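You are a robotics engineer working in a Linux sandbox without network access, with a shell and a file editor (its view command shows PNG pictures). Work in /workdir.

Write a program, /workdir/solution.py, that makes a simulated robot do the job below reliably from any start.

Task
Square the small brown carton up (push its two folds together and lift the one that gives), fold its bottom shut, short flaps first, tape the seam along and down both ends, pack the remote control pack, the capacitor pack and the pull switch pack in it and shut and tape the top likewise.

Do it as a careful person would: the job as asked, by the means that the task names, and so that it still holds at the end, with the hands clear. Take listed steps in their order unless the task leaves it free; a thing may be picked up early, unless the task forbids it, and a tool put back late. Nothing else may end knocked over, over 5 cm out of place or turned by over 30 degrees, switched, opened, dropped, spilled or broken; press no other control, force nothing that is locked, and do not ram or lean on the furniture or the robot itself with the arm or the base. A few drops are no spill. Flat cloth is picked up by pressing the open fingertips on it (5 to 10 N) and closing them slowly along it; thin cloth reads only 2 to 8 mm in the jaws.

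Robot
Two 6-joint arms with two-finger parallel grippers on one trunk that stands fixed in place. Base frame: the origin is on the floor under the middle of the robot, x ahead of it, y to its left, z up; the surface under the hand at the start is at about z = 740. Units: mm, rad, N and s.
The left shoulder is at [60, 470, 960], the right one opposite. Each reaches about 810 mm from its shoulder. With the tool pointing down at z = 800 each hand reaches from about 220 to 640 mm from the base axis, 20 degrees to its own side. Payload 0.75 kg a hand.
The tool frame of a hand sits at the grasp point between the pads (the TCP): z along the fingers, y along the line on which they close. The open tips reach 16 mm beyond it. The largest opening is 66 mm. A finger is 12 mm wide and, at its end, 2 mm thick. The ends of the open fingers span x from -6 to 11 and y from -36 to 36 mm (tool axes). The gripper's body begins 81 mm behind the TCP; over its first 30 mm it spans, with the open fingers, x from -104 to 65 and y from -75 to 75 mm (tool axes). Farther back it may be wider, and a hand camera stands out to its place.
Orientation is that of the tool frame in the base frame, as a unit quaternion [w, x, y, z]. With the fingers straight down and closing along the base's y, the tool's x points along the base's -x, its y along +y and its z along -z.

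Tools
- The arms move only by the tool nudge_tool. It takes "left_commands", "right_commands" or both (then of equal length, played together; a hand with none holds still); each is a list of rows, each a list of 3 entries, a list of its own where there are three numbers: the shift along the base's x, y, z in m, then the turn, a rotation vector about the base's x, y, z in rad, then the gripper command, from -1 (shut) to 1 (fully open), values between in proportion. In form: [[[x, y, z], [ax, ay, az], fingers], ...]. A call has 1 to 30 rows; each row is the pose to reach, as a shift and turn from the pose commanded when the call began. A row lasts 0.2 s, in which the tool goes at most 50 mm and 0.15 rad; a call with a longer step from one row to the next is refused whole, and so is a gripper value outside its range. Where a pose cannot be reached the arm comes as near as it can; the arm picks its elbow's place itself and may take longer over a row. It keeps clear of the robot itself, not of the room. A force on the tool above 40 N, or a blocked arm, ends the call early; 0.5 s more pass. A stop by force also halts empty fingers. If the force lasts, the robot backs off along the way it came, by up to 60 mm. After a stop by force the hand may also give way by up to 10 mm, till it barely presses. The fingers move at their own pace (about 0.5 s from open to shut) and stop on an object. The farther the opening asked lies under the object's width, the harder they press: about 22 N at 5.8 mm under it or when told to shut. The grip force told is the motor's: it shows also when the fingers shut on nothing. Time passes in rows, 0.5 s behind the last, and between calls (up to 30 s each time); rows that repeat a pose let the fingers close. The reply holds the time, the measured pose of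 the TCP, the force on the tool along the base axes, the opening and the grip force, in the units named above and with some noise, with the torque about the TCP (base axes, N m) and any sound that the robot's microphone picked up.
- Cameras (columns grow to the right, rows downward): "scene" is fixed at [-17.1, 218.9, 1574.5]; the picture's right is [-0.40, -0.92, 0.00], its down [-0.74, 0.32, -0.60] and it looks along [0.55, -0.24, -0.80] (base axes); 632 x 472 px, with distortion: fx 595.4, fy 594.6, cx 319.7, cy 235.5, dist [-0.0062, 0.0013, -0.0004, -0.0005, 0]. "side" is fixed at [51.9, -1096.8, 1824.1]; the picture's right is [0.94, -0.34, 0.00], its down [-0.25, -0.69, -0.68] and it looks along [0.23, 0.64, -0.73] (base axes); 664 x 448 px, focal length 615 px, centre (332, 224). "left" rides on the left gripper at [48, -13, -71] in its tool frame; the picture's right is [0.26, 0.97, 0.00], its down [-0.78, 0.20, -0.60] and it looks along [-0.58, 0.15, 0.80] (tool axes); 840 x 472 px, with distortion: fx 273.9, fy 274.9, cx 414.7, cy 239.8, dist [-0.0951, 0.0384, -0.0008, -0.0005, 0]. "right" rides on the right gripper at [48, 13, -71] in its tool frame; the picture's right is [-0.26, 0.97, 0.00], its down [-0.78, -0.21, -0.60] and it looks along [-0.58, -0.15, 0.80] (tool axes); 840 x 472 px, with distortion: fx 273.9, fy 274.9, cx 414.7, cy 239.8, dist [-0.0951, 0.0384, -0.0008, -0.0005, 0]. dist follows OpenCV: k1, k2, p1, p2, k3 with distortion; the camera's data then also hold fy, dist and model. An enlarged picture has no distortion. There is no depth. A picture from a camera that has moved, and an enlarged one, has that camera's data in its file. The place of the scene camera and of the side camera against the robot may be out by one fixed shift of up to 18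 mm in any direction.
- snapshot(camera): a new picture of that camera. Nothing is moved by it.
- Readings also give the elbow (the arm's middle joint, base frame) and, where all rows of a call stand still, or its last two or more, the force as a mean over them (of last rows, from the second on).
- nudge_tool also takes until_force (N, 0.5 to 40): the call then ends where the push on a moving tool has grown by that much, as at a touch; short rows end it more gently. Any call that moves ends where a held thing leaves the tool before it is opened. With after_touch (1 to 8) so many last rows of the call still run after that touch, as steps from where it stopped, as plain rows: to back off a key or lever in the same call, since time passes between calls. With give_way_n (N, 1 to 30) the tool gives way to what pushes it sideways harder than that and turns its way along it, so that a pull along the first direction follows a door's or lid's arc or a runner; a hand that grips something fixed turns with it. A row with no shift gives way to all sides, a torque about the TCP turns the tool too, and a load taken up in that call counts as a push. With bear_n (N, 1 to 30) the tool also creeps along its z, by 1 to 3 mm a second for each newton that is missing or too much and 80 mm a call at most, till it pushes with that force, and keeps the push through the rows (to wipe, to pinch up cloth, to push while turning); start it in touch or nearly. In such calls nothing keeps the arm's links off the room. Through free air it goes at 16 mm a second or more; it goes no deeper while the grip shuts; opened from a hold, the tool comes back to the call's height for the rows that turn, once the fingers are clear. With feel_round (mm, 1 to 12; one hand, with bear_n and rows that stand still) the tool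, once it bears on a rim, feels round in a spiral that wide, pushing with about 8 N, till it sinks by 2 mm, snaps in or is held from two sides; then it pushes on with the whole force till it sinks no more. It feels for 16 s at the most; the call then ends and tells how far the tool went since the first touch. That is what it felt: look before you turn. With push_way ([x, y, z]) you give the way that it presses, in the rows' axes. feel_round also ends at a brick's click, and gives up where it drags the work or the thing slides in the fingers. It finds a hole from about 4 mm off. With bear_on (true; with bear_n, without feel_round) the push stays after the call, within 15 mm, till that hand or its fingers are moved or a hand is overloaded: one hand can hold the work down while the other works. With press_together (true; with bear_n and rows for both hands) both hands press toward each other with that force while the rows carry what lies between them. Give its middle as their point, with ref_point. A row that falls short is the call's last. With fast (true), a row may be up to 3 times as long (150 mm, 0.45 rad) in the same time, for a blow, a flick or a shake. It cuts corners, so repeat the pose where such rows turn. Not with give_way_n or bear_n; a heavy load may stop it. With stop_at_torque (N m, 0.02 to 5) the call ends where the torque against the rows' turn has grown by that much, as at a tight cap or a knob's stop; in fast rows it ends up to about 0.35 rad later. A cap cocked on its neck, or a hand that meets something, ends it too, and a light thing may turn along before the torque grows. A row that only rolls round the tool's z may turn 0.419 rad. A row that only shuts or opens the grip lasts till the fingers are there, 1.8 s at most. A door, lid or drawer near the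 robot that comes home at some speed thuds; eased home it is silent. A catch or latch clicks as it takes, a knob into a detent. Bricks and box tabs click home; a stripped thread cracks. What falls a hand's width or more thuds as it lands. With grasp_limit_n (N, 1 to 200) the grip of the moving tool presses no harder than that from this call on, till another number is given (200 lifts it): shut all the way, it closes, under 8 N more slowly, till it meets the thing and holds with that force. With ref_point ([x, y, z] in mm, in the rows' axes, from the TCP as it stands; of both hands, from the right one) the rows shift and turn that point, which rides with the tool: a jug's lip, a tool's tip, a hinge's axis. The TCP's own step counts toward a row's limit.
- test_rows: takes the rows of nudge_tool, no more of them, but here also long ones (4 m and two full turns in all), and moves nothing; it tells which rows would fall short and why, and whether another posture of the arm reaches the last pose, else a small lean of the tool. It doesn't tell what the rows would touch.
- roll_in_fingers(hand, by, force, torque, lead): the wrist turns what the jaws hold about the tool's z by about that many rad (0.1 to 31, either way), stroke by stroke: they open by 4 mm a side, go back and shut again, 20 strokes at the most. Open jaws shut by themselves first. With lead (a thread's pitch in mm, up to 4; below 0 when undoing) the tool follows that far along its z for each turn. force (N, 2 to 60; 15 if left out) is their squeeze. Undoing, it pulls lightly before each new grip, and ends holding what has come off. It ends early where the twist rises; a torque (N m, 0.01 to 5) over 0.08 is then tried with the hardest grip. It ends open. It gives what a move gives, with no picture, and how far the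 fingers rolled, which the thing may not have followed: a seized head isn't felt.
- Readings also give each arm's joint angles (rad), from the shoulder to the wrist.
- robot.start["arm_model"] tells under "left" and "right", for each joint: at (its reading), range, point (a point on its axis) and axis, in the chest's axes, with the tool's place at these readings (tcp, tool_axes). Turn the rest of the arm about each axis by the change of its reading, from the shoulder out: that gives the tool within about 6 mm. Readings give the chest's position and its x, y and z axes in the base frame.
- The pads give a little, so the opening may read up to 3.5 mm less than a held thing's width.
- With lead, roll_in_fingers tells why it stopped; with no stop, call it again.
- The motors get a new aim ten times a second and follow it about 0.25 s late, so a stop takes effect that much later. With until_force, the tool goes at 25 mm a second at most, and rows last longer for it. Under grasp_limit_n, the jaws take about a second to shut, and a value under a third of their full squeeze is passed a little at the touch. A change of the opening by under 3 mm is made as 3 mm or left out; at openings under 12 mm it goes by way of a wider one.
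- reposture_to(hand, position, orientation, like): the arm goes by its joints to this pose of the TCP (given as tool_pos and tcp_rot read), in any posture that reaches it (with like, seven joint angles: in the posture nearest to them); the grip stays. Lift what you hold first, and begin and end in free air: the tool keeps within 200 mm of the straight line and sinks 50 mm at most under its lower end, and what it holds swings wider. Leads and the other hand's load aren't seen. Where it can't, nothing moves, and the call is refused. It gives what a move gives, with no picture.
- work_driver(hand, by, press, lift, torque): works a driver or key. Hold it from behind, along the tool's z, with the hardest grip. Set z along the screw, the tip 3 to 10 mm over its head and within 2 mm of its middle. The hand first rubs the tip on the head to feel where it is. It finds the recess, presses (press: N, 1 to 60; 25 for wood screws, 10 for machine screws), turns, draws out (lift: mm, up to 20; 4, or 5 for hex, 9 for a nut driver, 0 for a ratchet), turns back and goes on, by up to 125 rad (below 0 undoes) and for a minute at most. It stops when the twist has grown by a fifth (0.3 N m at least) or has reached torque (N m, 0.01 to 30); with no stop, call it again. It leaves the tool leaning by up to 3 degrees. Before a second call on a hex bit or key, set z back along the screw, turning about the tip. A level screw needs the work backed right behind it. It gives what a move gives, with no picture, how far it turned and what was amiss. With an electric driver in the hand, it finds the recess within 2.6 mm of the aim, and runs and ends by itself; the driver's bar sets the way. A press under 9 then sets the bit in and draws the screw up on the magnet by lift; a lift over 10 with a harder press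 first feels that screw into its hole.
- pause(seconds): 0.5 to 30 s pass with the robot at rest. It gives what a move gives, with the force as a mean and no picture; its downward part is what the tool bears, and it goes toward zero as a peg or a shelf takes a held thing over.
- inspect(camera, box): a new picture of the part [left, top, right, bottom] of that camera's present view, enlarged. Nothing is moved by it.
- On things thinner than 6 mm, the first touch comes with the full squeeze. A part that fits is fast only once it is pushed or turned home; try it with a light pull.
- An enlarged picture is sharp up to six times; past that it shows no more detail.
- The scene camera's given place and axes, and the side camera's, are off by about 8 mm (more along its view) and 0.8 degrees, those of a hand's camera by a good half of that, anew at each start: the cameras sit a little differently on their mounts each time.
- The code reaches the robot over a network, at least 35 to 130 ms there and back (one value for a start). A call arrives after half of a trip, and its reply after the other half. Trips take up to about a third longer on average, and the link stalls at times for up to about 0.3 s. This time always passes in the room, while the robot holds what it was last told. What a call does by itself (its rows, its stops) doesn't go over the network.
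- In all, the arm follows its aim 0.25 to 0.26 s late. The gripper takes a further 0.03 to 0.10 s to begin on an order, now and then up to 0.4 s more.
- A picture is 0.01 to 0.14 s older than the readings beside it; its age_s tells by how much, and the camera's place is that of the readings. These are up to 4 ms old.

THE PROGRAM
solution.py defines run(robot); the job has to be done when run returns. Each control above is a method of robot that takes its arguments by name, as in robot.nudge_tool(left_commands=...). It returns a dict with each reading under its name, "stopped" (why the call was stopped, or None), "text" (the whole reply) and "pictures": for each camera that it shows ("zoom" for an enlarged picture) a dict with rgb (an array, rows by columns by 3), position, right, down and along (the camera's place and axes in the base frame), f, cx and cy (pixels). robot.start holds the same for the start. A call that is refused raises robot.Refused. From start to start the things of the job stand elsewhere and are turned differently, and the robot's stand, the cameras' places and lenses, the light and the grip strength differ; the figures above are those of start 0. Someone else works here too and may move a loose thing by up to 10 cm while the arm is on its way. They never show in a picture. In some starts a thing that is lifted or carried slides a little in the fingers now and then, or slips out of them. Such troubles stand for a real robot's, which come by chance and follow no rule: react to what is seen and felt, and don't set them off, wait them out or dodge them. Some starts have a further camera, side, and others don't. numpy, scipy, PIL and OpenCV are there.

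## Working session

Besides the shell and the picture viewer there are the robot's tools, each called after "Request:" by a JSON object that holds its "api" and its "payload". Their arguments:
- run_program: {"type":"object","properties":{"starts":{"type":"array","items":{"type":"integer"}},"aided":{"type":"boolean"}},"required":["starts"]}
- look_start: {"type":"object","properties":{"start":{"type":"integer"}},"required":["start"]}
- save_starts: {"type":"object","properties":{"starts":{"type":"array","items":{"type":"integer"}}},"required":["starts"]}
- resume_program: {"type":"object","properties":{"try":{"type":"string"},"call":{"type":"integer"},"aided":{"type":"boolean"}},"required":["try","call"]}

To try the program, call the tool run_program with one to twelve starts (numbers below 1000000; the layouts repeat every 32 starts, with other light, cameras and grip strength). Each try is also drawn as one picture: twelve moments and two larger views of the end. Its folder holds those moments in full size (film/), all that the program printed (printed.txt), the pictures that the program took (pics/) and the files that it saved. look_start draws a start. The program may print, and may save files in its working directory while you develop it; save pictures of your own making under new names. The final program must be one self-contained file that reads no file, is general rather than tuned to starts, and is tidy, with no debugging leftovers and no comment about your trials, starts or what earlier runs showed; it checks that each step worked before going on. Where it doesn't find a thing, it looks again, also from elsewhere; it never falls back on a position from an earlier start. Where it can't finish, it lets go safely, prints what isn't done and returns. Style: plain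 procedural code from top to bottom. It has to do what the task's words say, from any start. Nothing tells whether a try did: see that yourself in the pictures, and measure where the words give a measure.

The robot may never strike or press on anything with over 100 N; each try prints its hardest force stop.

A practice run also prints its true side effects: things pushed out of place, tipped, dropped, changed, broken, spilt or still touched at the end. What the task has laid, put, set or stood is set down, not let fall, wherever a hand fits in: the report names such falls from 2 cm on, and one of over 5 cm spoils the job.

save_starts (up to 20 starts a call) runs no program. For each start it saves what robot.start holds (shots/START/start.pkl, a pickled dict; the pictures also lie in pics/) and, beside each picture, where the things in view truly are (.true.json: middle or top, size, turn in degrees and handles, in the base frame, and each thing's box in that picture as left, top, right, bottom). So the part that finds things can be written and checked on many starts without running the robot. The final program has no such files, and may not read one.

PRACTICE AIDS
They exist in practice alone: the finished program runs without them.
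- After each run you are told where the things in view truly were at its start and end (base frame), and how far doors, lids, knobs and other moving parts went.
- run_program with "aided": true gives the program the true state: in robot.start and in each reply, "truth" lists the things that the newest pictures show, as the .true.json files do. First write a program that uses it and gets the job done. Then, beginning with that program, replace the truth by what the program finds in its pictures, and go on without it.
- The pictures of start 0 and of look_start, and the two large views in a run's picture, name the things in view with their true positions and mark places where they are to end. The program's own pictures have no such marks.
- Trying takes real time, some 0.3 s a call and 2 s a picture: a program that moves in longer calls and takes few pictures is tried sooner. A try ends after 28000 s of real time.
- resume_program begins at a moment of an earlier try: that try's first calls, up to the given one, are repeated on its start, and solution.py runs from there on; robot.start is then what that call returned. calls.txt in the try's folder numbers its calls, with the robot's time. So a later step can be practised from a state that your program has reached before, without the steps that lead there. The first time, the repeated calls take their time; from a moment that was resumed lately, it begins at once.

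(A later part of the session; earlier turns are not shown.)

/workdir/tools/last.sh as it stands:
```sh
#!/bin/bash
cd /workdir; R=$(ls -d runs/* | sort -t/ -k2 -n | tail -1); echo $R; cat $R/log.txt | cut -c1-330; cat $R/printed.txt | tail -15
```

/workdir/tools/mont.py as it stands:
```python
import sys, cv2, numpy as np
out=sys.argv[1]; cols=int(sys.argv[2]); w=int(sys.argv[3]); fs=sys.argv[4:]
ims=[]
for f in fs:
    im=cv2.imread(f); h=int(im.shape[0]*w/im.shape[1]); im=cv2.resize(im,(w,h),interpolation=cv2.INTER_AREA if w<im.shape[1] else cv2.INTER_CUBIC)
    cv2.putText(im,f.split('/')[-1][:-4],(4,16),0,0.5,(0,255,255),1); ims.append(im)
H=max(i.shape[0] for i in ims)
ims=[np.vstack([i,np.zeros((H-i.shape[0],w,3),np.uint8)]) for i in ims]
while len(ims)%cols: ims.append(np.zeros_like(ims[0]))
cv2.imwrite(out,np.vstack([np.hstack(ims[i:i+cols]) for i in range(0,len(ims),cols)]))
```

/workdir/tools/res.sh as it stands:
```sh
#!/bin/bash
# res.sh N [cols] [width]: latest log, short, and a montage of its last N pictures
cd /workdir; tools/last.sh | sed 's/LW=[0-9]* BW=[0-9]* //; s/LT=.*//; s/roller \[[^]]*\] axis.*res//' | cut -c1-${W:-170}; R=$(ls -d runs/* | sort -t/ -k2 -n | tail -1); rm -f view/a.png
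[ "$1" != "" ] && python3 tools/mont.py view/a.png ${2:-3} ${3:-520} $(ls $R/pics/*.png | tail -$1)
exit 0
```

Request:
{"api": "resume_program", "payload": {"try": "044_start24", "call": 85, "aided": true}}

```text
start 24: the program ran to its end; ended at 245 s after 31 calls; force stops 0; side effects: spares carton back bottom is still touched; spares carton front bottom is still touched; tape gun is still touched; picture: runs/046_start24/film.png
truly, at the start (base frame, mm): small brown carton middle [378.0, 115.0, 742.0], turned -90.0 degrees; remote control pack middle [573.0, -40.0, 755.0], turned -91.0 degrees; small brown carton inside top [333.0, 115.0, 818.0], turned -90.0 degrees; capacitor pack middle [573.0, -215.0, 759.0], turned -88.0 degrees; pull switch pack middle [483.0, -225.0, 757.0], turned -91.0 degrees; small brown carton left bottom flap middle [293.0, 150.0, 748.0], turned to 0.0 degrees (shut 90.0, open 0.0); small brown carton left wall middle [378.0, 150.0, 748.0], turned to 2.0 degrees (shut 90.0, open 0.0); small brown carton front bottom flap middle [289.0, 115.0, 742.0], turned to 0.0 degrees (shut 90.0, open 0.0); small brown carton back bottom flap middle [289.0, -35.0, 751.0], turned to 0.0 degrees (shut 90.0, open 0.0); small brown carton right bottom flap middle [293.0, -70.0, 744.0], turned to -0.0 degrees (shut 90.0, open 0.0); small brown carton back wall middle [378.0, -35.0, 751.0], turned to 178.0 degrees (shut 90.0, open 0.0); small brown carton left top flap middle [463.0, 150.0, 748.0], turned to 0.0 degrees (shut 90.0, open 0.0); small brown carton right wall middle [378.0, -70.0, 744.0], turned to 2.0 degrees (shut 90.0, open 0.0); small brown carton front top flap middle [467.0, 115.0, 742.0], turned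 to 0.0 degrees (shut 90.0, open 0.0); small brown carton back top flap middle [467.0, -35.0, 751.0], turned to 0.0 degrees (shut 90.0, open 0.0); small brown carton right top flap middle [463.0, -70.0, 744.0], turned to -0.0 degrees (shut 90.0, open 0.0)
truly, at the end (base frame, mm): small brown carton middle [281.0, 75.0, 866.0], turned -134.0 degrees; remote control pack middle [573.0, -40.0, 755.0], turned -91.0 degrees; small brown carton inside top [336.0, 22.0, 911.0], turned -134.0 degrees; capacitor pack middle [573.0, -215.0, 759.0], turned -88.0 degrees; pull switch pack middle [483.0, -225.0, 757.0], turned -91.0 degrees; small brown carton left bottom flap middle [389.0, 75.0, 913.0], turned to 90.0 degrees (shut 90.0, open 0.0); small brown carton back bottom flap middle [365.0, -4.0, 917.0], turned to 90.3 degrees (shut 90.0, open 0.0); small brown carton front bottom flap middle [309.0, 48.0, 917.0], turned to 90.3 degrees (shut 90.0, open 0.0); red tape gun middle [219.0, -95.0, 1048.0], turned -138.0 degrees; small brown carton left wall middle [415.0, 102.0, 866.0], turned to 90.6 degrees (shut 90.0, open 0.0); small brown carton back wall middle [393.0, -31.0, 866.0], turned to 89.4 degrees (shut 90.0, open 0.0); small brown carton right bottom flap middle [285.0, -30.0, 913.0], turned to 90.0 degrees (shut 90.0, open 0.0); small brown carton left top flap middle [415.0, 102.0, 782.0], turned to -0.0 degrees (shut 90.0, open 0.0); small brown carton right wall middle [259.0, -58.0, 866.0], turned to 90.6 degrees (shut 90.0, open 0.0); small brown carton back top flap middle [392.0, -30.0, 778.0], turned to 0.8 degrees (shut 90.0, open 0.0); small brown carton front top flap middle [282.0, 75.0, 778.0], turned to 0.4 degrees (shut 90.0, open 0.0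)
truly, parts that move: small brown carton left bottom flap turns from 90 (shut) to 0 (open) degrees: 0 at the start, 0 to 138.7 on the way, 90 at the end; small brown carton left wall turns from 90 (shut) to 0 (open) degrees: 2 at the start, 2 to 90.6 on the way, 90.6 at the end; small brown carton front bottom flap turns from 90 (shut) to 0 (open) degrees: 0 at the start, -1.5 to 90.3 on the way, 90.3 at the end; small brown carton back bottom flap turns from 90 (shut) to 0 (open) degrees: 0 at the start, -1.5 to 90.3 on the way, 90.3 at the end; small brown carton right bottom flap turns from 90 (shut) to 0 (open) degrees: -0 at the start, -0 to 138.1 on the way, 90 at the end; small brown carton back wall turns from 90 (shut) to 0 (open) degrees: 178 at the start, 89.4 to 178 on the way, 89.4 at the end; small brown carton left top flap turns from 90 (shut) to 0 (open) degrees: 0 at the start, 0 to 0 on the way, -0 at the end; small brown carton right wall turns from 90 (shut) to 0 (open) degrees: 2 at the start, 2 to 90.6 on the way, 90.6 at the end
```

```bash
cd /workdir; tools/res.sh 3
```

```text
runs/046_start24
      gun  beta -0 pry 0.4 lean 0.0 tcp in gun [-42.8, -16.6, -7.0]  0.4 w 22.0
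      gun  beta 46 pry -0.6 lean -2.9 tcp in gun [-49.2, -16.3, -11.7]  1.1 w 22.0
      gun  beta 46 pry -0.5 lean -8.4 tcp in gun [-49.0, -14.9, -12.0]  0.7 w 21.7
      gun  beta 47 pry -0.8 lean 1.9 tcp in gun [-49.4, -18.5, -11.7]  0.5 w 21.7
[98] t=228  L p[246.8, 199.2, 1169.6] e[-1.4, 1.9, 1.1] F[0, -2, -4] w22 R p[374.6, 56.5, 932.8] e[-0.5, 1.6, -2.1] F[-3, 0, 13] w66
       c [281, 75, 866] y-134 t90 RW=91 LB=90 RB=90 FB=90 BB=90 
[100] t=232  L p[219.8, -115.6, 1061.0] e[-0.3, -0.6, 1.1] F[-2, 10, -7] w22 R p[374.7, 56.4, 932.7] e[-0.4, 1.5, -2.2] F[-2, -1, 13] w66
      gun  beta 47 pry -1.1 lean 3.0 tcp in gun [-50.1, -19.1, -13.0]  0.6 w 21.7
       c [281, 75, 866] y-134 t90 RW=91 LB=90 RB=90 FB=90 BB=90 
MARK b call 100
[101] want -134 5 0 roller [-132.6, 5.4, -2.8] F [ -9. -10.  -2.] b46 p-0.7 e-50 w 21.7 box [0.0, 0.0, 0.0] 0 FB 90 []
[102] want -128 5 0 roller [-129.1, 4.6, -3.8] F [ -8. -10.  -2.] b46 p-0.8 e-50 w 21.7 box [0.0, 0.0, 0.0] 0 FB 90 []
[103] want -128 5 0 roller [-130.2, 5.8, -4.2] F [-10. -11.  -3.] b46 p-1.5 e-50 w 21.7 box [0.0, 0.0, 0.0] 0 FB 90 []
[104] want -128 5 0 roller [-130.0, 6.0, -5.4] F [-6. -3. -6.] b47 p-2.3 e-50 w 21.7 box [0.0, 0.0, 0.0] 0 FB 90 []
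[105] want -128 5 0 roller [-128.2, 9.2, -5.2] F [-8. -4. -5.] b46 p-2.6 e-51 w 22.0 box [0.0, 0.0, 0.0] 0 FB 90 []
[106] want -128 5 0 roller [-129.1, 5.0, -5.3] F [-9. -5. -3.] b46 p-4.8 e-50 w 22.4 box [0.0, 0.0, 0.0] 0 FB 90 []
[107] want -128 5 0 roller [-127.9, 1.6, -6.3] F [-11.  -7.  -2.] b46 p-7.3 e-51 w 23.2 box [0.0, 0.0, 0.0] 0 FB 90 []
   TEXT ['heard: rip']
[109] want -128 25 0 roller [-129.0, 0.2, 17.3] F [ 0.  6. -8.] b45 p-8.0 e-51 w 23.2 box [0.0, 0.0, 0.0] 0 FB 90 []
[110] want -128 45 0 roller [-129.5, 1.8, 40.0] F [ 2.  7. -9.] b45 p-8.1 e-51 w 23.2 box [0.0, 0.0, 0.0] 0 FB 90 []
[112] want -128 53 0 roller [-129.5, 0.3, 49.9] F [ 4.  8. -8.] b45 p-7.9 e-51 w 23.2 box [0.0, 0.0, 0.0] 0 FB 90 []
[113] want -125 62 0 roller [-130.4, 2.5, 50.5] F [ 5.  9. -8.] b46 p-7.8 e-52 w 23.2 box [0.0, 0.0, 0.0] 0 FB 90 []
[114] want -116 65 0 roller [-129.8, 0.5, 42.9] F [ -9. -11.  -0.] b48 p-5.7 e-51 w 22.4 box [0.0, 0.0, 0.0] 0 FB 90 []
[115] want -100 65 0 roller [-129.8, 9.3, 39.1] F [ -9. -10.   0.] b48 p-5.1 e-52 w 22.4 box [0.0, 0.0, 0.0] 0 FB 90 []
MARK c call 116
```

View /workdir/view/a.png

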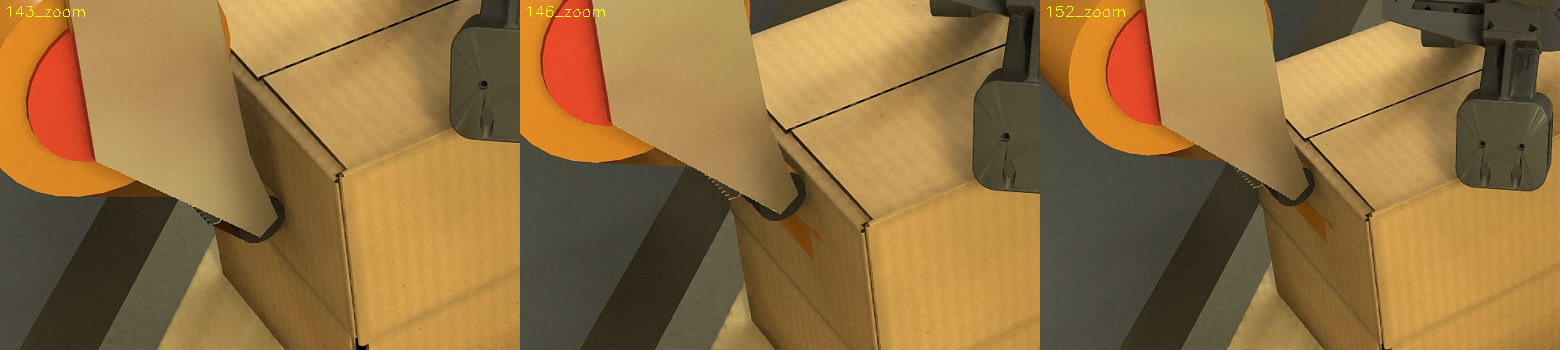

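```bash
cd /workdir; ls; ls dev tools; wc -l dev/*.py
```

```text
__pycache__
dev
pics
runs
shots
solution.py
start0
tools
view
dev:
boxlib.py
cam.py
e1.py
e10.py
e11.py
e12.py
e13.py
e14.py
e15.py
e16.py
e17.py
e18.py
e19.py
e2.py
e20.py
e21.py
e22.py
e23.py
e24.py
e3.py
e3b.py
e4.py
e5.py
e6.py
e7.py
e8.py
e9.py
gunlib.py
kin.py
lib0.py
lib1.py
steps.py
sysid.py

tools:
body.py
dry.py
env.py
last.sh
mk.sh
mont.py
res.sh
summ.py
    7 dev/boxlib.py
   19 dev/cam.py
   20 dev/e1.py
   19 dev/e10.py
   23 dev/e11.py
   18 dev/e12.py
   20 dev/e13.py
   13 dev/e14.py
   22 dev/e15.py
   37 dev/e16.py
   24 dev/e17.py
   16 dev/e18.py
   15 dev/e19.py
   14 dev/e2.py
   20 dev/e20.py
   11 dev/e21.py
   16 dev/e22.py
    5 dev/e23.py
   12 dev/e24.py
   18 dev/e3.py
   15 dev/e3b.py
   19 dev/e4.py
    9 dev/e5.py
   22 dev/e6.py
   10 dev/e7.py
   23 dev/e8.py
   32 dev/e9.py
   25 dev/gunlib.py
   30 dev/kin.py
  112 dev/lib0.py
  154 dev/lib1.py
   54 dev/steps.py
   15 dev/sysid.py
  869 total
```

```bash
cd /workdir; cat dev/lib0.py dev/kin.py dev/cam.py dev/lib1.py
```

```text
import time, builtins
import numpy as np
import cv2
from scipy.spatial.transform import Rotation as Rot

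LOG = open('log.txt', 'w')
def print(*a, **k):
    builtins.print(*a, file=LOG, flush=True)
HANDS = ('left', 'right')
S = {}
def V(*a): return np.array(a, float)
def unit(v):
    v = np.asarray(v, float); return v / np.linalg.norm(v)
def rv(v): return Rot.from_rotvec(np.asarray(v, float)).as_matrix()
def logr(R): return Rot.from_matrix(R).as_rotvec()
def rz(d): return rv([0, 0, np.radians(d)])
def ry(d): return rv([0, np.radians(d), 0])
def rx(d): return rv([np.radians(d), 0, 0])
def qR(q): return Rot.from_quat([q[1], q[2], q[3], q[0]]).as_matrix()
def Rq(R):
    x, y, z, w = Rot.from_matrix(R).as_quat(); return [float(w), float(x), float(y), float(z)]
def frame(z, y):
    z = unit(z); y = np.asarray(y, float); y = unit(y - z * (y @ z))
    return np.column_stack([np.cross(y, z), y, z])
DOWN = frame([0, 0, -1], [0, 1, 0])
def f1(v): return np.round(np.asarray(v, float), 1).tolist()

def take(r):
    if 'truth' in r:
        for t in r['truth']: S['T'][t['name'].replace('small brown carton', 'c').replace(' flap', '')] = t
        S['seen'] = [t['name'].replace('small brown carton', 'c').replace(' flap', '') for t in r['truth']]
    if 'left_tool_pos' in r:
        S['r'] = r
        for h in HANDS:
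            S[h]['p'] = np.array(r[h + '_tool_pos']); S[h]['R'] = qR(r[h + '_tcp_rot'])
            S[h]['F'] = np.array(r[h + '_force']); S[h]['w'] = r[h + '_opening']; S[h]['q'] = np.array(r[h + '_joint angles'])
    return r
def init(robot, cmd=None):
    S['robot'] = robot; S['T'] = {}; S['n'] = 0; S['t0'] = time.time()
    for h in HANDS: S[h] = {}
    take(robot.start)
    for h in HANDS:
        S[h]['cp'] = S[h]['p'].copy(); S[h]['cR'] = S[h]['R'].copy(); S[h]['g'] = 1.0 if S[h]['w'] > 60 else -1.0
    if cmd:
        for h in HANDS:
            S[h]['cp'] = V(*cmd[h][0]); S[h]['cR'] = qR(cmd[h][1]); S[h]['g'] = cmd[h][2]
def mark(name=''):
    print('MARK', name, 'call', S['n'], {h: (np.round(S[h]['cp'], 2).tolist(), np.round(Rq(S[h]['cR']), 5).tolist(), S[h]['g']) for h in HANDS})
def call(name, **k):
    r = getattr(S['robot'], name)(**k); S['n'] += 1
    return take(r)
def play(rows, **k):
    """rows: dict hand -> list of (p, R, g)."""
    n = len(next(iter(rows.values())))
    for i in range(0, n, 30):
        a = {}
        for h, rr in rows.items():
            a[h + '_commands'] = [[((p - S[h]['cp']) / 1000).tolist(), logr(R @ S[h]['cR'].T).tolist(), float(g)] for p, R, g in rr[i:i + 30]]
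        r = call('nudge_tool', **a, **k)
        for h, rr in rows.items():
            p, R, g = rr[i:i + 30][-1]; S[h]['cp'], S[h]['cR'], S[h]['g'] = p.copy(), R.copy(), g
        extra = [l for l in r['text'].split('\n') if not l.startswith(('left_', 'right_', 'chest', 'clock', 'left joints', 'right joints'))]
        if extra: print('   TEXT', str(extra)[:260])
        if r['stopped']:
            for h in rows: S[h]['cp'], S[h]['cR'] = S[h]['p'].copy(), S[h]['R'].copy()
            return r
    return r
def path(**k):
    """path(left=[(p,R,g),...], right=[...], step=mm per row)"""
    step = k.pop('step', 35); astep = k.pop('astep', 0.12); hold = k.pop('hold', 0)
    way = {h: k.pop(h) for h in HANDS if h in k}
    cur = {h: (S[h]['cp'], S[h]['cR'], S[h]['g']) for h in way}
    rows = {h: [] for h in way}
    for i in range(len(next(iter(way.values())))):
        tg = {h: tuple(c if w is None else w for c, w in zip(cur[h], way[h][i])) for h in way}
        tg = {h: (np.asarray(t[0], float), t[1], t[2]) for h, t in tg.items()}
        n = max(1, *[int(np.ceil(max(np.linalg.norm(tg[h][0] - cur[h][0]) / step, np.linalg.norm(logr(tg[h][1] @ cur[h][1].T)) / astep) - 1e-6)) for h in way])
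        for h in way:
            d = logr(tg[h][1] @ cur[h][1].T)
            for j in range(1, n + 1):
                rows[h].append((cur[h][0] + (tg[h][0] - cur[h][0]) * j / n, rv(d * j / n) @ cur[h][1], tg[h][2]))
        cur = tg
    for h in way: rows[h] += [rows[h][-1]] * hold
    return play(rows, **k)
def go(h, p=None, R=None, g=None, **k): return path(**{h: [(p, R, g)]}, **k)
def by(h, d, **k): return go(h, S[h]['cp'] + V(*d), **k)
def settle(h, p, R=None, n=2, **k):
    for i in range(n):
        e = np.asarray(p) - S[h]['p']
        Rn = None if R is None else R @ S[h]['R'].T @ S[h]['cR']
        if np.linalg.norm(e) < 1.5: break
        go(h, S[h]['cp'] + e, Rn, **k)
def snap(c): return call('snapshot', camera=c)['pictures'][c]
def zoom(c, box): return call('inspect', camera=c, box=[int(b) for b in box])['pictures']['zoom']
def proj(cam, P):
    d = np.asarray(P, float) - cam['position']
    return V(cam['cx'] + cam['f'] * (d @ cam['right']) / (d @ cam['along']), cam['cy'] + cam['f'] * (d @ cam['down']) / (d @ cam['along']))
def look(c, P, size=300):
    cam = S['cams'][c]; u = proj(cam, P); s = size / 2 * cam['f'] / ((np.asarray(P) - cam['position']) @ cam['along'])
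    H, W = cam['rgb'].shape[:2]
    return zoom(c, [max(0, u[0] - s * 1.33), max(0, u[1] - s), min(W, u[0] + s * 1.33), min(H, u[1] + s)])
def cams():
    S['cams'] = {c: (S['robot'].start['pictures'][c] if c in S['robot'].start.get('pictures', {}) and c in ('scene', 'side') else snap(c)) for c in ('scene', 'side')}
def st(tag='', hands=HANDS):
    print(f"[{S['n']}] t={S['r']['clock']:.0f} rt={time.time()-S['t0']:.0f} {tag}", *[f"{h[0].upper()} p{f1(S[h]['p'])} e{f1(S[h]['p']-S[h]['cp'])} a{f1(np.degrees(logr(S[h]['R']@S[h]['cR'].T)))} F{f1(S[h]['F'])} w{S[h]['w']}" for h in hands])
def tr():
    T = S['T']; o = []
    for n in S.get('show', ('c',)):
        if n in T: o.append(f"{n}{'' if n in S['seen'] else '?'} {[int(x) for x in T[n]['centre']]} y{T[n]['yaw']:.0f} t{T[n]['tilt']:.0f}")
    for n in ('c right wall', 'c left wall', 'c back wall', 'c left bottom', 'c right bottom', 'c front bottom', 'c back bottom', 'c left top', 'c right top', 'c front top', 'c back top'):
        if n in T: o.append(''.join(w[0] for w in n.split()[1:]).upper() + f"{'' if n in S['seen'] else '?'}={T[n]['now']:.0f}")
    print('      ', ' '.join(o))
SHOULDER = {'left': V(60, 470, 960), 'right': V(60, -470, 960)}
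MIRROR = {'left': V(-1, 1, 1, -1, 1, -1), 'right': V(1, 1, 1, 1, 1, 1)}
UPPER, BEND, FORE, WRIST = 305.9, 0.196, 300.0, 199.7
QLO, QHI = V(-3.054, -1.815, 0.035, -3.054, -1.832, -3.054), V(3.054, 1.221, 3.106, 3.054, 2.199, 3.054)
def six(h, q): return np.asarray(q)[[0, 1, 3, 4, 5, 6]] * MIRROR[h]
def Rz(a):
    c, s = np.cos(a), np.sin(a); return np.array([[c, -s, 0], [s, c, 0], [0, 0, 1.0]])
def Ry(a):
    c, s = np.cos(a), np.sin(a); return np.array([[c, 0, s], [0, 1.0, 0], [-s, 0, c]])
def fk(h, a, full=False):
    R1 = Rz(a[0]); s = SHOULDER[h]
    e = s + R1 @ Ry(a[1] + BEND)[:, 2] * UPPER
    R3 = R1 @ Ry(a[1] + a[2]); w = e + R3[:, 2] * FORE
    R4 = R3 @ Rz(a[3]); R = R4 @ Ry(a[4]) @ Rz(a[5]); p = w + R[:, 2] * WRIST
    if not full: return p, R
    axes = np.array([V(0, 0, 1), R1[:, 1], R1[:, 1], R3[:, 2], R4[:, 1], R[:, 2]]); pts = np.array([s, s, e, w, w, w])
    return p, R, np.vstack([np.cross(axes, p - pts).T, axes.T]), pts
def ik(h, p, R, near):
    d = p - R[:, 2] * WRIST - SHOULDER[h]; D = np.linalg.norm(d)
    c = (D * D - UPPER ** 2 - FORE ** 2) / (2 * UPPER * FORE)
    el = np.arccos(np.clip(c, -1, 1))
    up = np.arctan2(np.hypot(d[0], d[1]), d[2]) - np.arctan2(FORE * np.sin(el), UPPER + FORE * np.cos(el))
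    a1, a2, a3 = np.arctan2(d[1], d[0]), up - BEND, el + BEND
    M = (Rz(a1) @ Ry(a2 + a3)).T @ R
    best = None
    for sg in (1, -1):
        a = V(a1, a2, a3, np.arctan2(sg * M[1, 2], sg * M[0, 2]), sg * np.arccos(np.clip(M[2, 2], -1, 1)), np.arctan2(sg * M[2, 1], -sg * M[2, 0]))
        a[[3, 5]] = near[[3, 5]] + (a[[3, 5]] - near[[3, 5]] + np.pi) % (2 * np.pi) - np.pi
        if best is None or np.abs(a - near).sum() < np.abs(best - near).sum(): best = a
    return best, D
def project(cam, P):
    d = np.asarray(P, float) - cam['position']
    z = np.maximum(d @ cam['along'], 1.0); x, y = d @ cam['right'] / z, d @ cam['down'] / z
    if 'dist' in cam:
        k1, k2, p1, p2, _ = cam['dist']; r2 = np.minimum(x * x + y * y, 4.5); s = 1 + k1 * r2 + k2 * r2 * r2
        x, y = x * s + 2 * p1 * x * y + p2 * (r2 + 2 * x * x), y * s + p1 * (r2 + 2 * y * y) + 2 * p2 * x * y
    return np.stack([cam['cx'] + cam['f'] * x, cam['cy'] + cam.get('fy', cam['f']) * y], -1)
def moved(cam, dp, dR, about):
    c = dict(cam); c['position'] = about + dR @ (cam['position'] - about) + dp
    for k in ('right', 'down', 'along'): c[k] = dR @ cam[k]
    return c
def sample(img, uv):
    uv = np.asarray(uv, np.float32); sh = uv.shape[:-1]; uv = uv.reshape(-1, 2); n = len(uv)
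    pad = -n % 512; uv = np.vstack([uv, np.zeros((pad, 2), np.float32)]).reshape(-1, 512, 2)
    o = cv2.remap(img, uv[..., 0], uv[..., 1], cv2.INTER_LINEAR, borderMode=cv2.BORDER_REPLICATE)
    return o.reshape((-1,) + img.shape[2:])[:n].reshape(sh + img.shape[2:])
def ortho(cam, x0, x1, y0, y1, z, res=1.0):
    X, Y = np.meshgrid(np.arange(x1, x0, -res), np.arange(y1, y0, -res), indexing='ij')
    return sample(cam['rgb'], project(cam, np.stack([X, Y, np.full_like(X, z)], -1)))
DEAD = V(.0024, .0117, .0096, .0038, .0043, .0034)
def sag(h, a):
    p, R, J, pts = fk(h, a, True); lever = lambda d: np.cross(d, V(0, 0, -1e-6)) @ J[3:]
    return lever(pts[2] - pts[0]) * V(0, 23, 0, 0, 0, 0) + lever(pts[3] - pts) .diagonal() * V(0, 30.4, 28, 0, 0, 0) + lever(p - pts[3]) * V(0, 13.6, 12.5, 38, 18.3, 0)
KP = V(80, 280, 270, 70, 140, 10)
CAL = {24: dict(left=np.radians([0.66, -0.04, 0.23, -1.24, -0.19, -2.05]), right=np.radians([-0.8, -0.47, 0.72, 1.87, -0.85, -0.7])),
       25: dict(left=np.radians([-1.59, 0.45, -0.71, 3.54, -0.46, -2.19]), right=np.radians([-0.11, 0.71, -0.85, -0.31, 1.27, 0.74]))}
X, Y, Z = V(1, 0, 0), V(0, 1, 0), V(0, 0, 1)
def tilt(d, deg, roll=0):
    """points down and along d; roll 0: jaws across d, big camera on the d side"""
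    z = np.cos(np.radians(deg)) * V(0, 0, -1) + np.sin(np.radians(deg)) * unit(d)
    return frame(z, np.cross(Z, d)) @ rz(roll)
def az(deg): return rz(deg) @ X
def call(name, **k):
    r = getattr(S['robot'], name)(**k); S['n'] += 1
    if 'truth' in r:
        for t in r['truth']: S['T'][t['name'].replace('small brown carton', 'c').replace(' flap', '')] = t
        S['seen'] = [t['name'].replace('small brown carton', 'c').replace(' flap', '') for t in r['truth']]
    if 'left_tool_pos' in r: read(r)
    return r
def read(r):
    S['r'] = r
    for h in HANDS:
        s = S[h]; s['q'] = ik(h, V(*r[h + '_tool_pos']), qR(r[h + '_tcp_rot']), six(h, r[h + '_joint angles']))[0]
        if np.abs(s['q'] - six(h, r[h + '_joint angles'])).max() > .004: s['q'] = six(h, r[h + '_joint angles'])
        s['p'], s['R'] = fk(h, s['q'] + s['dq']); s['F'] = V(*r[h + '_force']); s['M'] = V(*r[h + '_moment']); s['w'] = r[h + '_opening']
def init(robot, cal=None, resume=None):
    S.update(robot=robot, T={}, n=0, t0=time.time(), log=[])
    if resume:
        import pickle
        S.update(pickle.load(open(resume, 'rb')))
        if 'left_tool_pos' in robot.start: read(robot.start)
        return
    for t in robot.start['truth']: S['T'][t['name'].replace('small brown carton', 'c').replace(' flap', '')] = t
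    S['seen'] = list(S['T'])
    for h in HANDS: S[h] = dict(dq=CAL[cal][h] if cal else np.zeros(6), g=1.0, play=np.zeros(6), bias=np.zeros(6), push=np.zeros(3))
    read(robot.start); cams()
    for h in HANDS: sync(h)
def mark(name):
    import pickle
    pickle.dump({k: S[k] for k in S if k not in ('robot', 't0', 'log')}, open(f'{name}.pkl', 'wb')); pickle.dump(S['log'], open('log.pkl', 'wb'))
    print('MARK', name, 'call', S['n'])
def lead(h, a, F):
    p, R, J, _ = fk(h, a, True); tau = np.zeros(6)
    for f, r in ((F, S[h].get('at', O)), (Z * S[h].get('load', 0), S[h].get('cg', O))): tau += J.T @ np.r_[f, np.cross(R @ r, f)]
    return tau / 1000 / KP
def play(rows, **k):
    """rows: hand -> list of (true joint angles, grip, push force)."""
    n = len(next(iter(rows.values()))); i = 0
    while i < n:
        args = {}; end = {}; m = min(30, n - i)
        for h, rr in rows.items():
            s = S[h]; p0, R0 = s['cmd']; a0, pl = s['a'] + lead(h, s['a'], s['push']), s['play']; out = []; last = s['cmd']
            for a, g, F in rr[i:i + m]:
                a1 = a + lead(h, a, F)
                pl = np.clip(pl + 4 * (a1 - a0), -DEAD, DEAD); a0 = a1
                ac = a1 - s['dq'] - sag(h, a) + pl + s['bias']
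                p, R = fk(h, ac); d = p - last[0]; w = logr(R @ last[1].T); f = 3 if k.get('fast') else 1
                p = last[0] + d * min(1, 49.5 * f / (np.linalg.norm(d) + 1e-9)); R = rv(w * min(1, .148 * f / (np.linalg.norm(w) + 1e-9))) @ last[1]; last = (p, R)
                out.append([((p - p0) / 1000).tolist(), logr(R @ R0.T).tolist(), float(g)])
            args[h + '_commands'] = out; end[h] = dict(cmd=last, a=a, play=pl, g=g, push=F, ac=ac)
        r = call('nudge_tool', **args, **k); i += m
        for h in rows:
            S[h].update(end[h]); S[h]['cp'], S[h]['cR'] = fk(h, S[h]['a'])
            S['log'].append(dict(h=h, stop=r['stopped'], **{k: S[h][k] for k in ('q', 'ac', 'a', 'dq', 'play', 'bias', 'F', 'M', 'push')}))
        extra = [l for l in r['text'].split('\n') if not l.startswith(('left_', 'right_', 'chest', 'clock', 'left joints', 'right joints', 'stops so far'))]
        if extra: print('   TEXT', str(extra)[:260])
        if r['stopped']:
            for h in rows: sync(h)
            return r
    return r
def sync(h):
    s = S[h]; q = s['q']; s['cmd'] = fk(h, q - sag(h, q)); s['a'] = q + s['dq']; s['cp'], s['cR'] = fk(h, s['a'])
    s.update(play=np.zeros(6), bias=np.zeros(6), push=np.zeros(3))
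    call('reposture_to', hand=h, position=s['cmd'][0].tolist(), orientation=Rq(s['cmd'][1]), like=list(S['r'][h + '_joint angles']))
def check(h, a, D):
    if D > 604 or np.any(a < QLO) or np.any(a > QHI): print('   LIMIT', h, np.round(a, 2), round(D)); raise SystemExit
def path(step=30, astep=.11, hold=0, joint=False, qstep=None, **k):
    """path(left=[(p, R, g[, push]), ...], right=[...]); None keeps the value"""
    way = {h: k.pop(h) for h in HANDS if h in k}
    cur = {h: (S[h]['cp'], S[h]['cR'], S[h]['g'], S[h]['push']) for h in way}; a = {h: S[h]['a'] for h in way}
    rows = {h: [] for h in way}
    for i in range(len(next(iter(way.values())))):
        tg = {h: tuple(c if w is None else w for c, w in zip(cur[h], tuple(way[h][i]) + (None,) * 3)) for h in way}
        n = max(1, *[int(np.ceil(max(np.linalg.norm(tg[h][0] - cur[h][0]) / step, np.linalg.norm(logr(tg[h][1] @ cur[h][1].T)) / astep) - 1e-6)) for h in way])
        if joint:
            b = {h: ik_free(h, tg[h][0], tg[h][1], a[h]) for h in way}
            for h in way:
                ps = [fk(h, a[h] + (b[h] - a[h]) * t) for t in np.linspace(0, 1, 11)]
                n = max(n, *[int(np.ceil(10 * max(np.linalg.norm(u[0] - v[0]) / step, np.linalg.norm(logr(u[1] @ v[1].T)) / astep))) for u, v in zip(ps, ps[1:])])
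        for h in way:
            d = logr(tg[h][1] @ cur[h][1].T); a0 = a[h]
            for j in range(1, n + 1):
                if joint: a[h] = a0 + (b[h] - a0) * j / n
                else:
                    a[h], D = ik(h, cur[h][0] + (tg[h][0] - cur[h][0]) * j / n, rv(d * j / n) @ cur[h][1], a[h])
                    check(h, a[h], D)
                rows[h].append((a[h], tg[h][2], cur[h][3] + (tg[h][3] - cur[h][3]) * j / n))
        cur = tg
    if qstep:
        prev = {h: (S[h]['a'], S[h]['g'], S[h]['push']) for h in way}; fine = {h: [] for h in way}
        for i in range(len(rows[h])):
            m = max(1, *[int(np.ceil(np.abs(rows[h][i][0] - prev[h][0]).max() / qstep)) for h in way])
            for h in way:
                (a0, _, F0), (a1, g, F1) = prev[h], rows[h][i]; prev[h] = rows[h][i]
                fine[h] += [(a0 + (a1 - a0) * j / m, g, F0 + (F1 - F0) * j / m) for j in range(1, m + 1)]
        rows = fine
    for h in way: rows[h] += [rows[h][-1]] * hold
    return play(rows, **k)
def ik_free(h, p, R, near):
    a, D = ik(h, p, R, near); c = []
    for b in (a, a + V(0, 0, 0, np.pi, -2 * a[4], np.pi)):
        b = b.copy(); b[[3, 5]] = (b[[3, 5]] + np.pi) % (2 * np.pi) - np.pi
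        c.append((np.abs(b - near).sum() + 100 * (np.any(b < QLO + .05) or np.any(b > QHI - .05)) + 3 * max(0, abs(b[3]) - 1.6), b))
    a = min(c, key=lambda t: t[0])[1]; check(h, a, D)
    return a
def go(h, p=None, R=None, g=None, push=None, **k): return path(**{h: [(p, R, g, push)]}, **k)
def by(h, d, **k): return go(h, S[h]['cp'] + V(*d), **k)
def trim(*hs, n=1):
    for i in range(n):
        todo = [h for h in hs if np.linalg.norm(S[h]['p'] - S[h]['cp']) > 1.5]
        if not todo: return
        for h in todo:
            s = S[h]; e = s['a'] - s['dq'] - s['q']
            s['play'] = np.where(np.abs(e) > .002, np.sign(e) * DEAD * np.where(e * s['play'] > 0, 1, .7), s['play']); s['bias'] = s['bias'] + e * .7
        play({h: [(S[h]['a'], S[h]['g'], S[h]['push'])] for h in todo})
def st(tag='', hands=HANDS):
    print(f"[{S['n']}] t={S['r']['clock']:.0f} {tag}", *[f"{h[0].upper()} p{f1(S[h]['p'])} e{f1(S[h]['p']-S[h]['cp'])} F{np.round(S[h]['F']).astype(int).tolist()} w{S[h]['w']:.0f}" for h in hands])
def true_cam(h, cam):
    p, R = fk(h, S[h]['q']); c = moved(cam, S[h]['p'] - p, S[h]['R'] @ R.T, p); return c
def aim(h, P, d, up, dist):
    """pose that puts the hand camera dist from P, looking along d, picture's top toward up"""
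    sg = 1 if h == 'right' else -1
    al, dn = unit(V(-.58, -.15 * sg, .80)), unit(V(-.78, -.21 * sg, -.60))
    R = frame(d, -np.asarray(up, float)) @ frame(al, dn).T
    return P - unit(d) * dist - R @ V(48, 13 * sg, -71), R
sind = lambda d: np.sin(np.radians(d)); cosd = lambda d: np.cos(np.radians(d))
FRONT = V(-5.5, 0, 16); O = Z * 0
def corner(h): return S[h]['p'] + S[h]['R'] @ FRONT
def branch(h, p, R, flip):
    a, D = ik(h, p, R, np.zeros(6))
    if (a[4] < 0) != flip: a = a + V(0, 0, 0, np.pi, -2 * a[4], np.pi)
    a[[3, 5]] = (a[[3, 5]] + np.pi) % (2 * np.pi) - np.pi; check(h, a, D)
    return a
def jump(h, p, R, g=None, push=None, flip=False):
    s = S[h]; a = branch(h, p, R, flip)
    if globals().get('DRY'): return play({h: [(s['a'] + (a - s['a']) * t, s['g'] if g is None else g, O) for t in np.linspace(0, 1, 12)]})
    if g is not None and g != s['g']: go(h, g=g)
    pl = np.clip(4 * (a - s['a']), -DEAD, DEAD); ac = a - s['dq'] - sag(h, a) + pl; s['cmd'] = fk(h, ac)
    call('reposture_to', hand=h, position=s['cmd'][0].tolist(), orientation=Rq(s['cmd'][1]), like=np.insert(ac * MIRROR[h], 2, 0).tolist())
    s.update(a=a, play=pl, bias=np.zeros(6), push=np.zeros(3)); s['cp'], s['cR'] = fk(h, a)
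    if np.abs(s['q'] + s['dq'] - a).max() > .1: print('JUMP OFF', h, s['q'], a, S['r']['text']); raise SystemExit
def both(*ps, **k):
    l, r = zip(*ps); path(left=list(l), right=list(r), **k); st(); tr()
```

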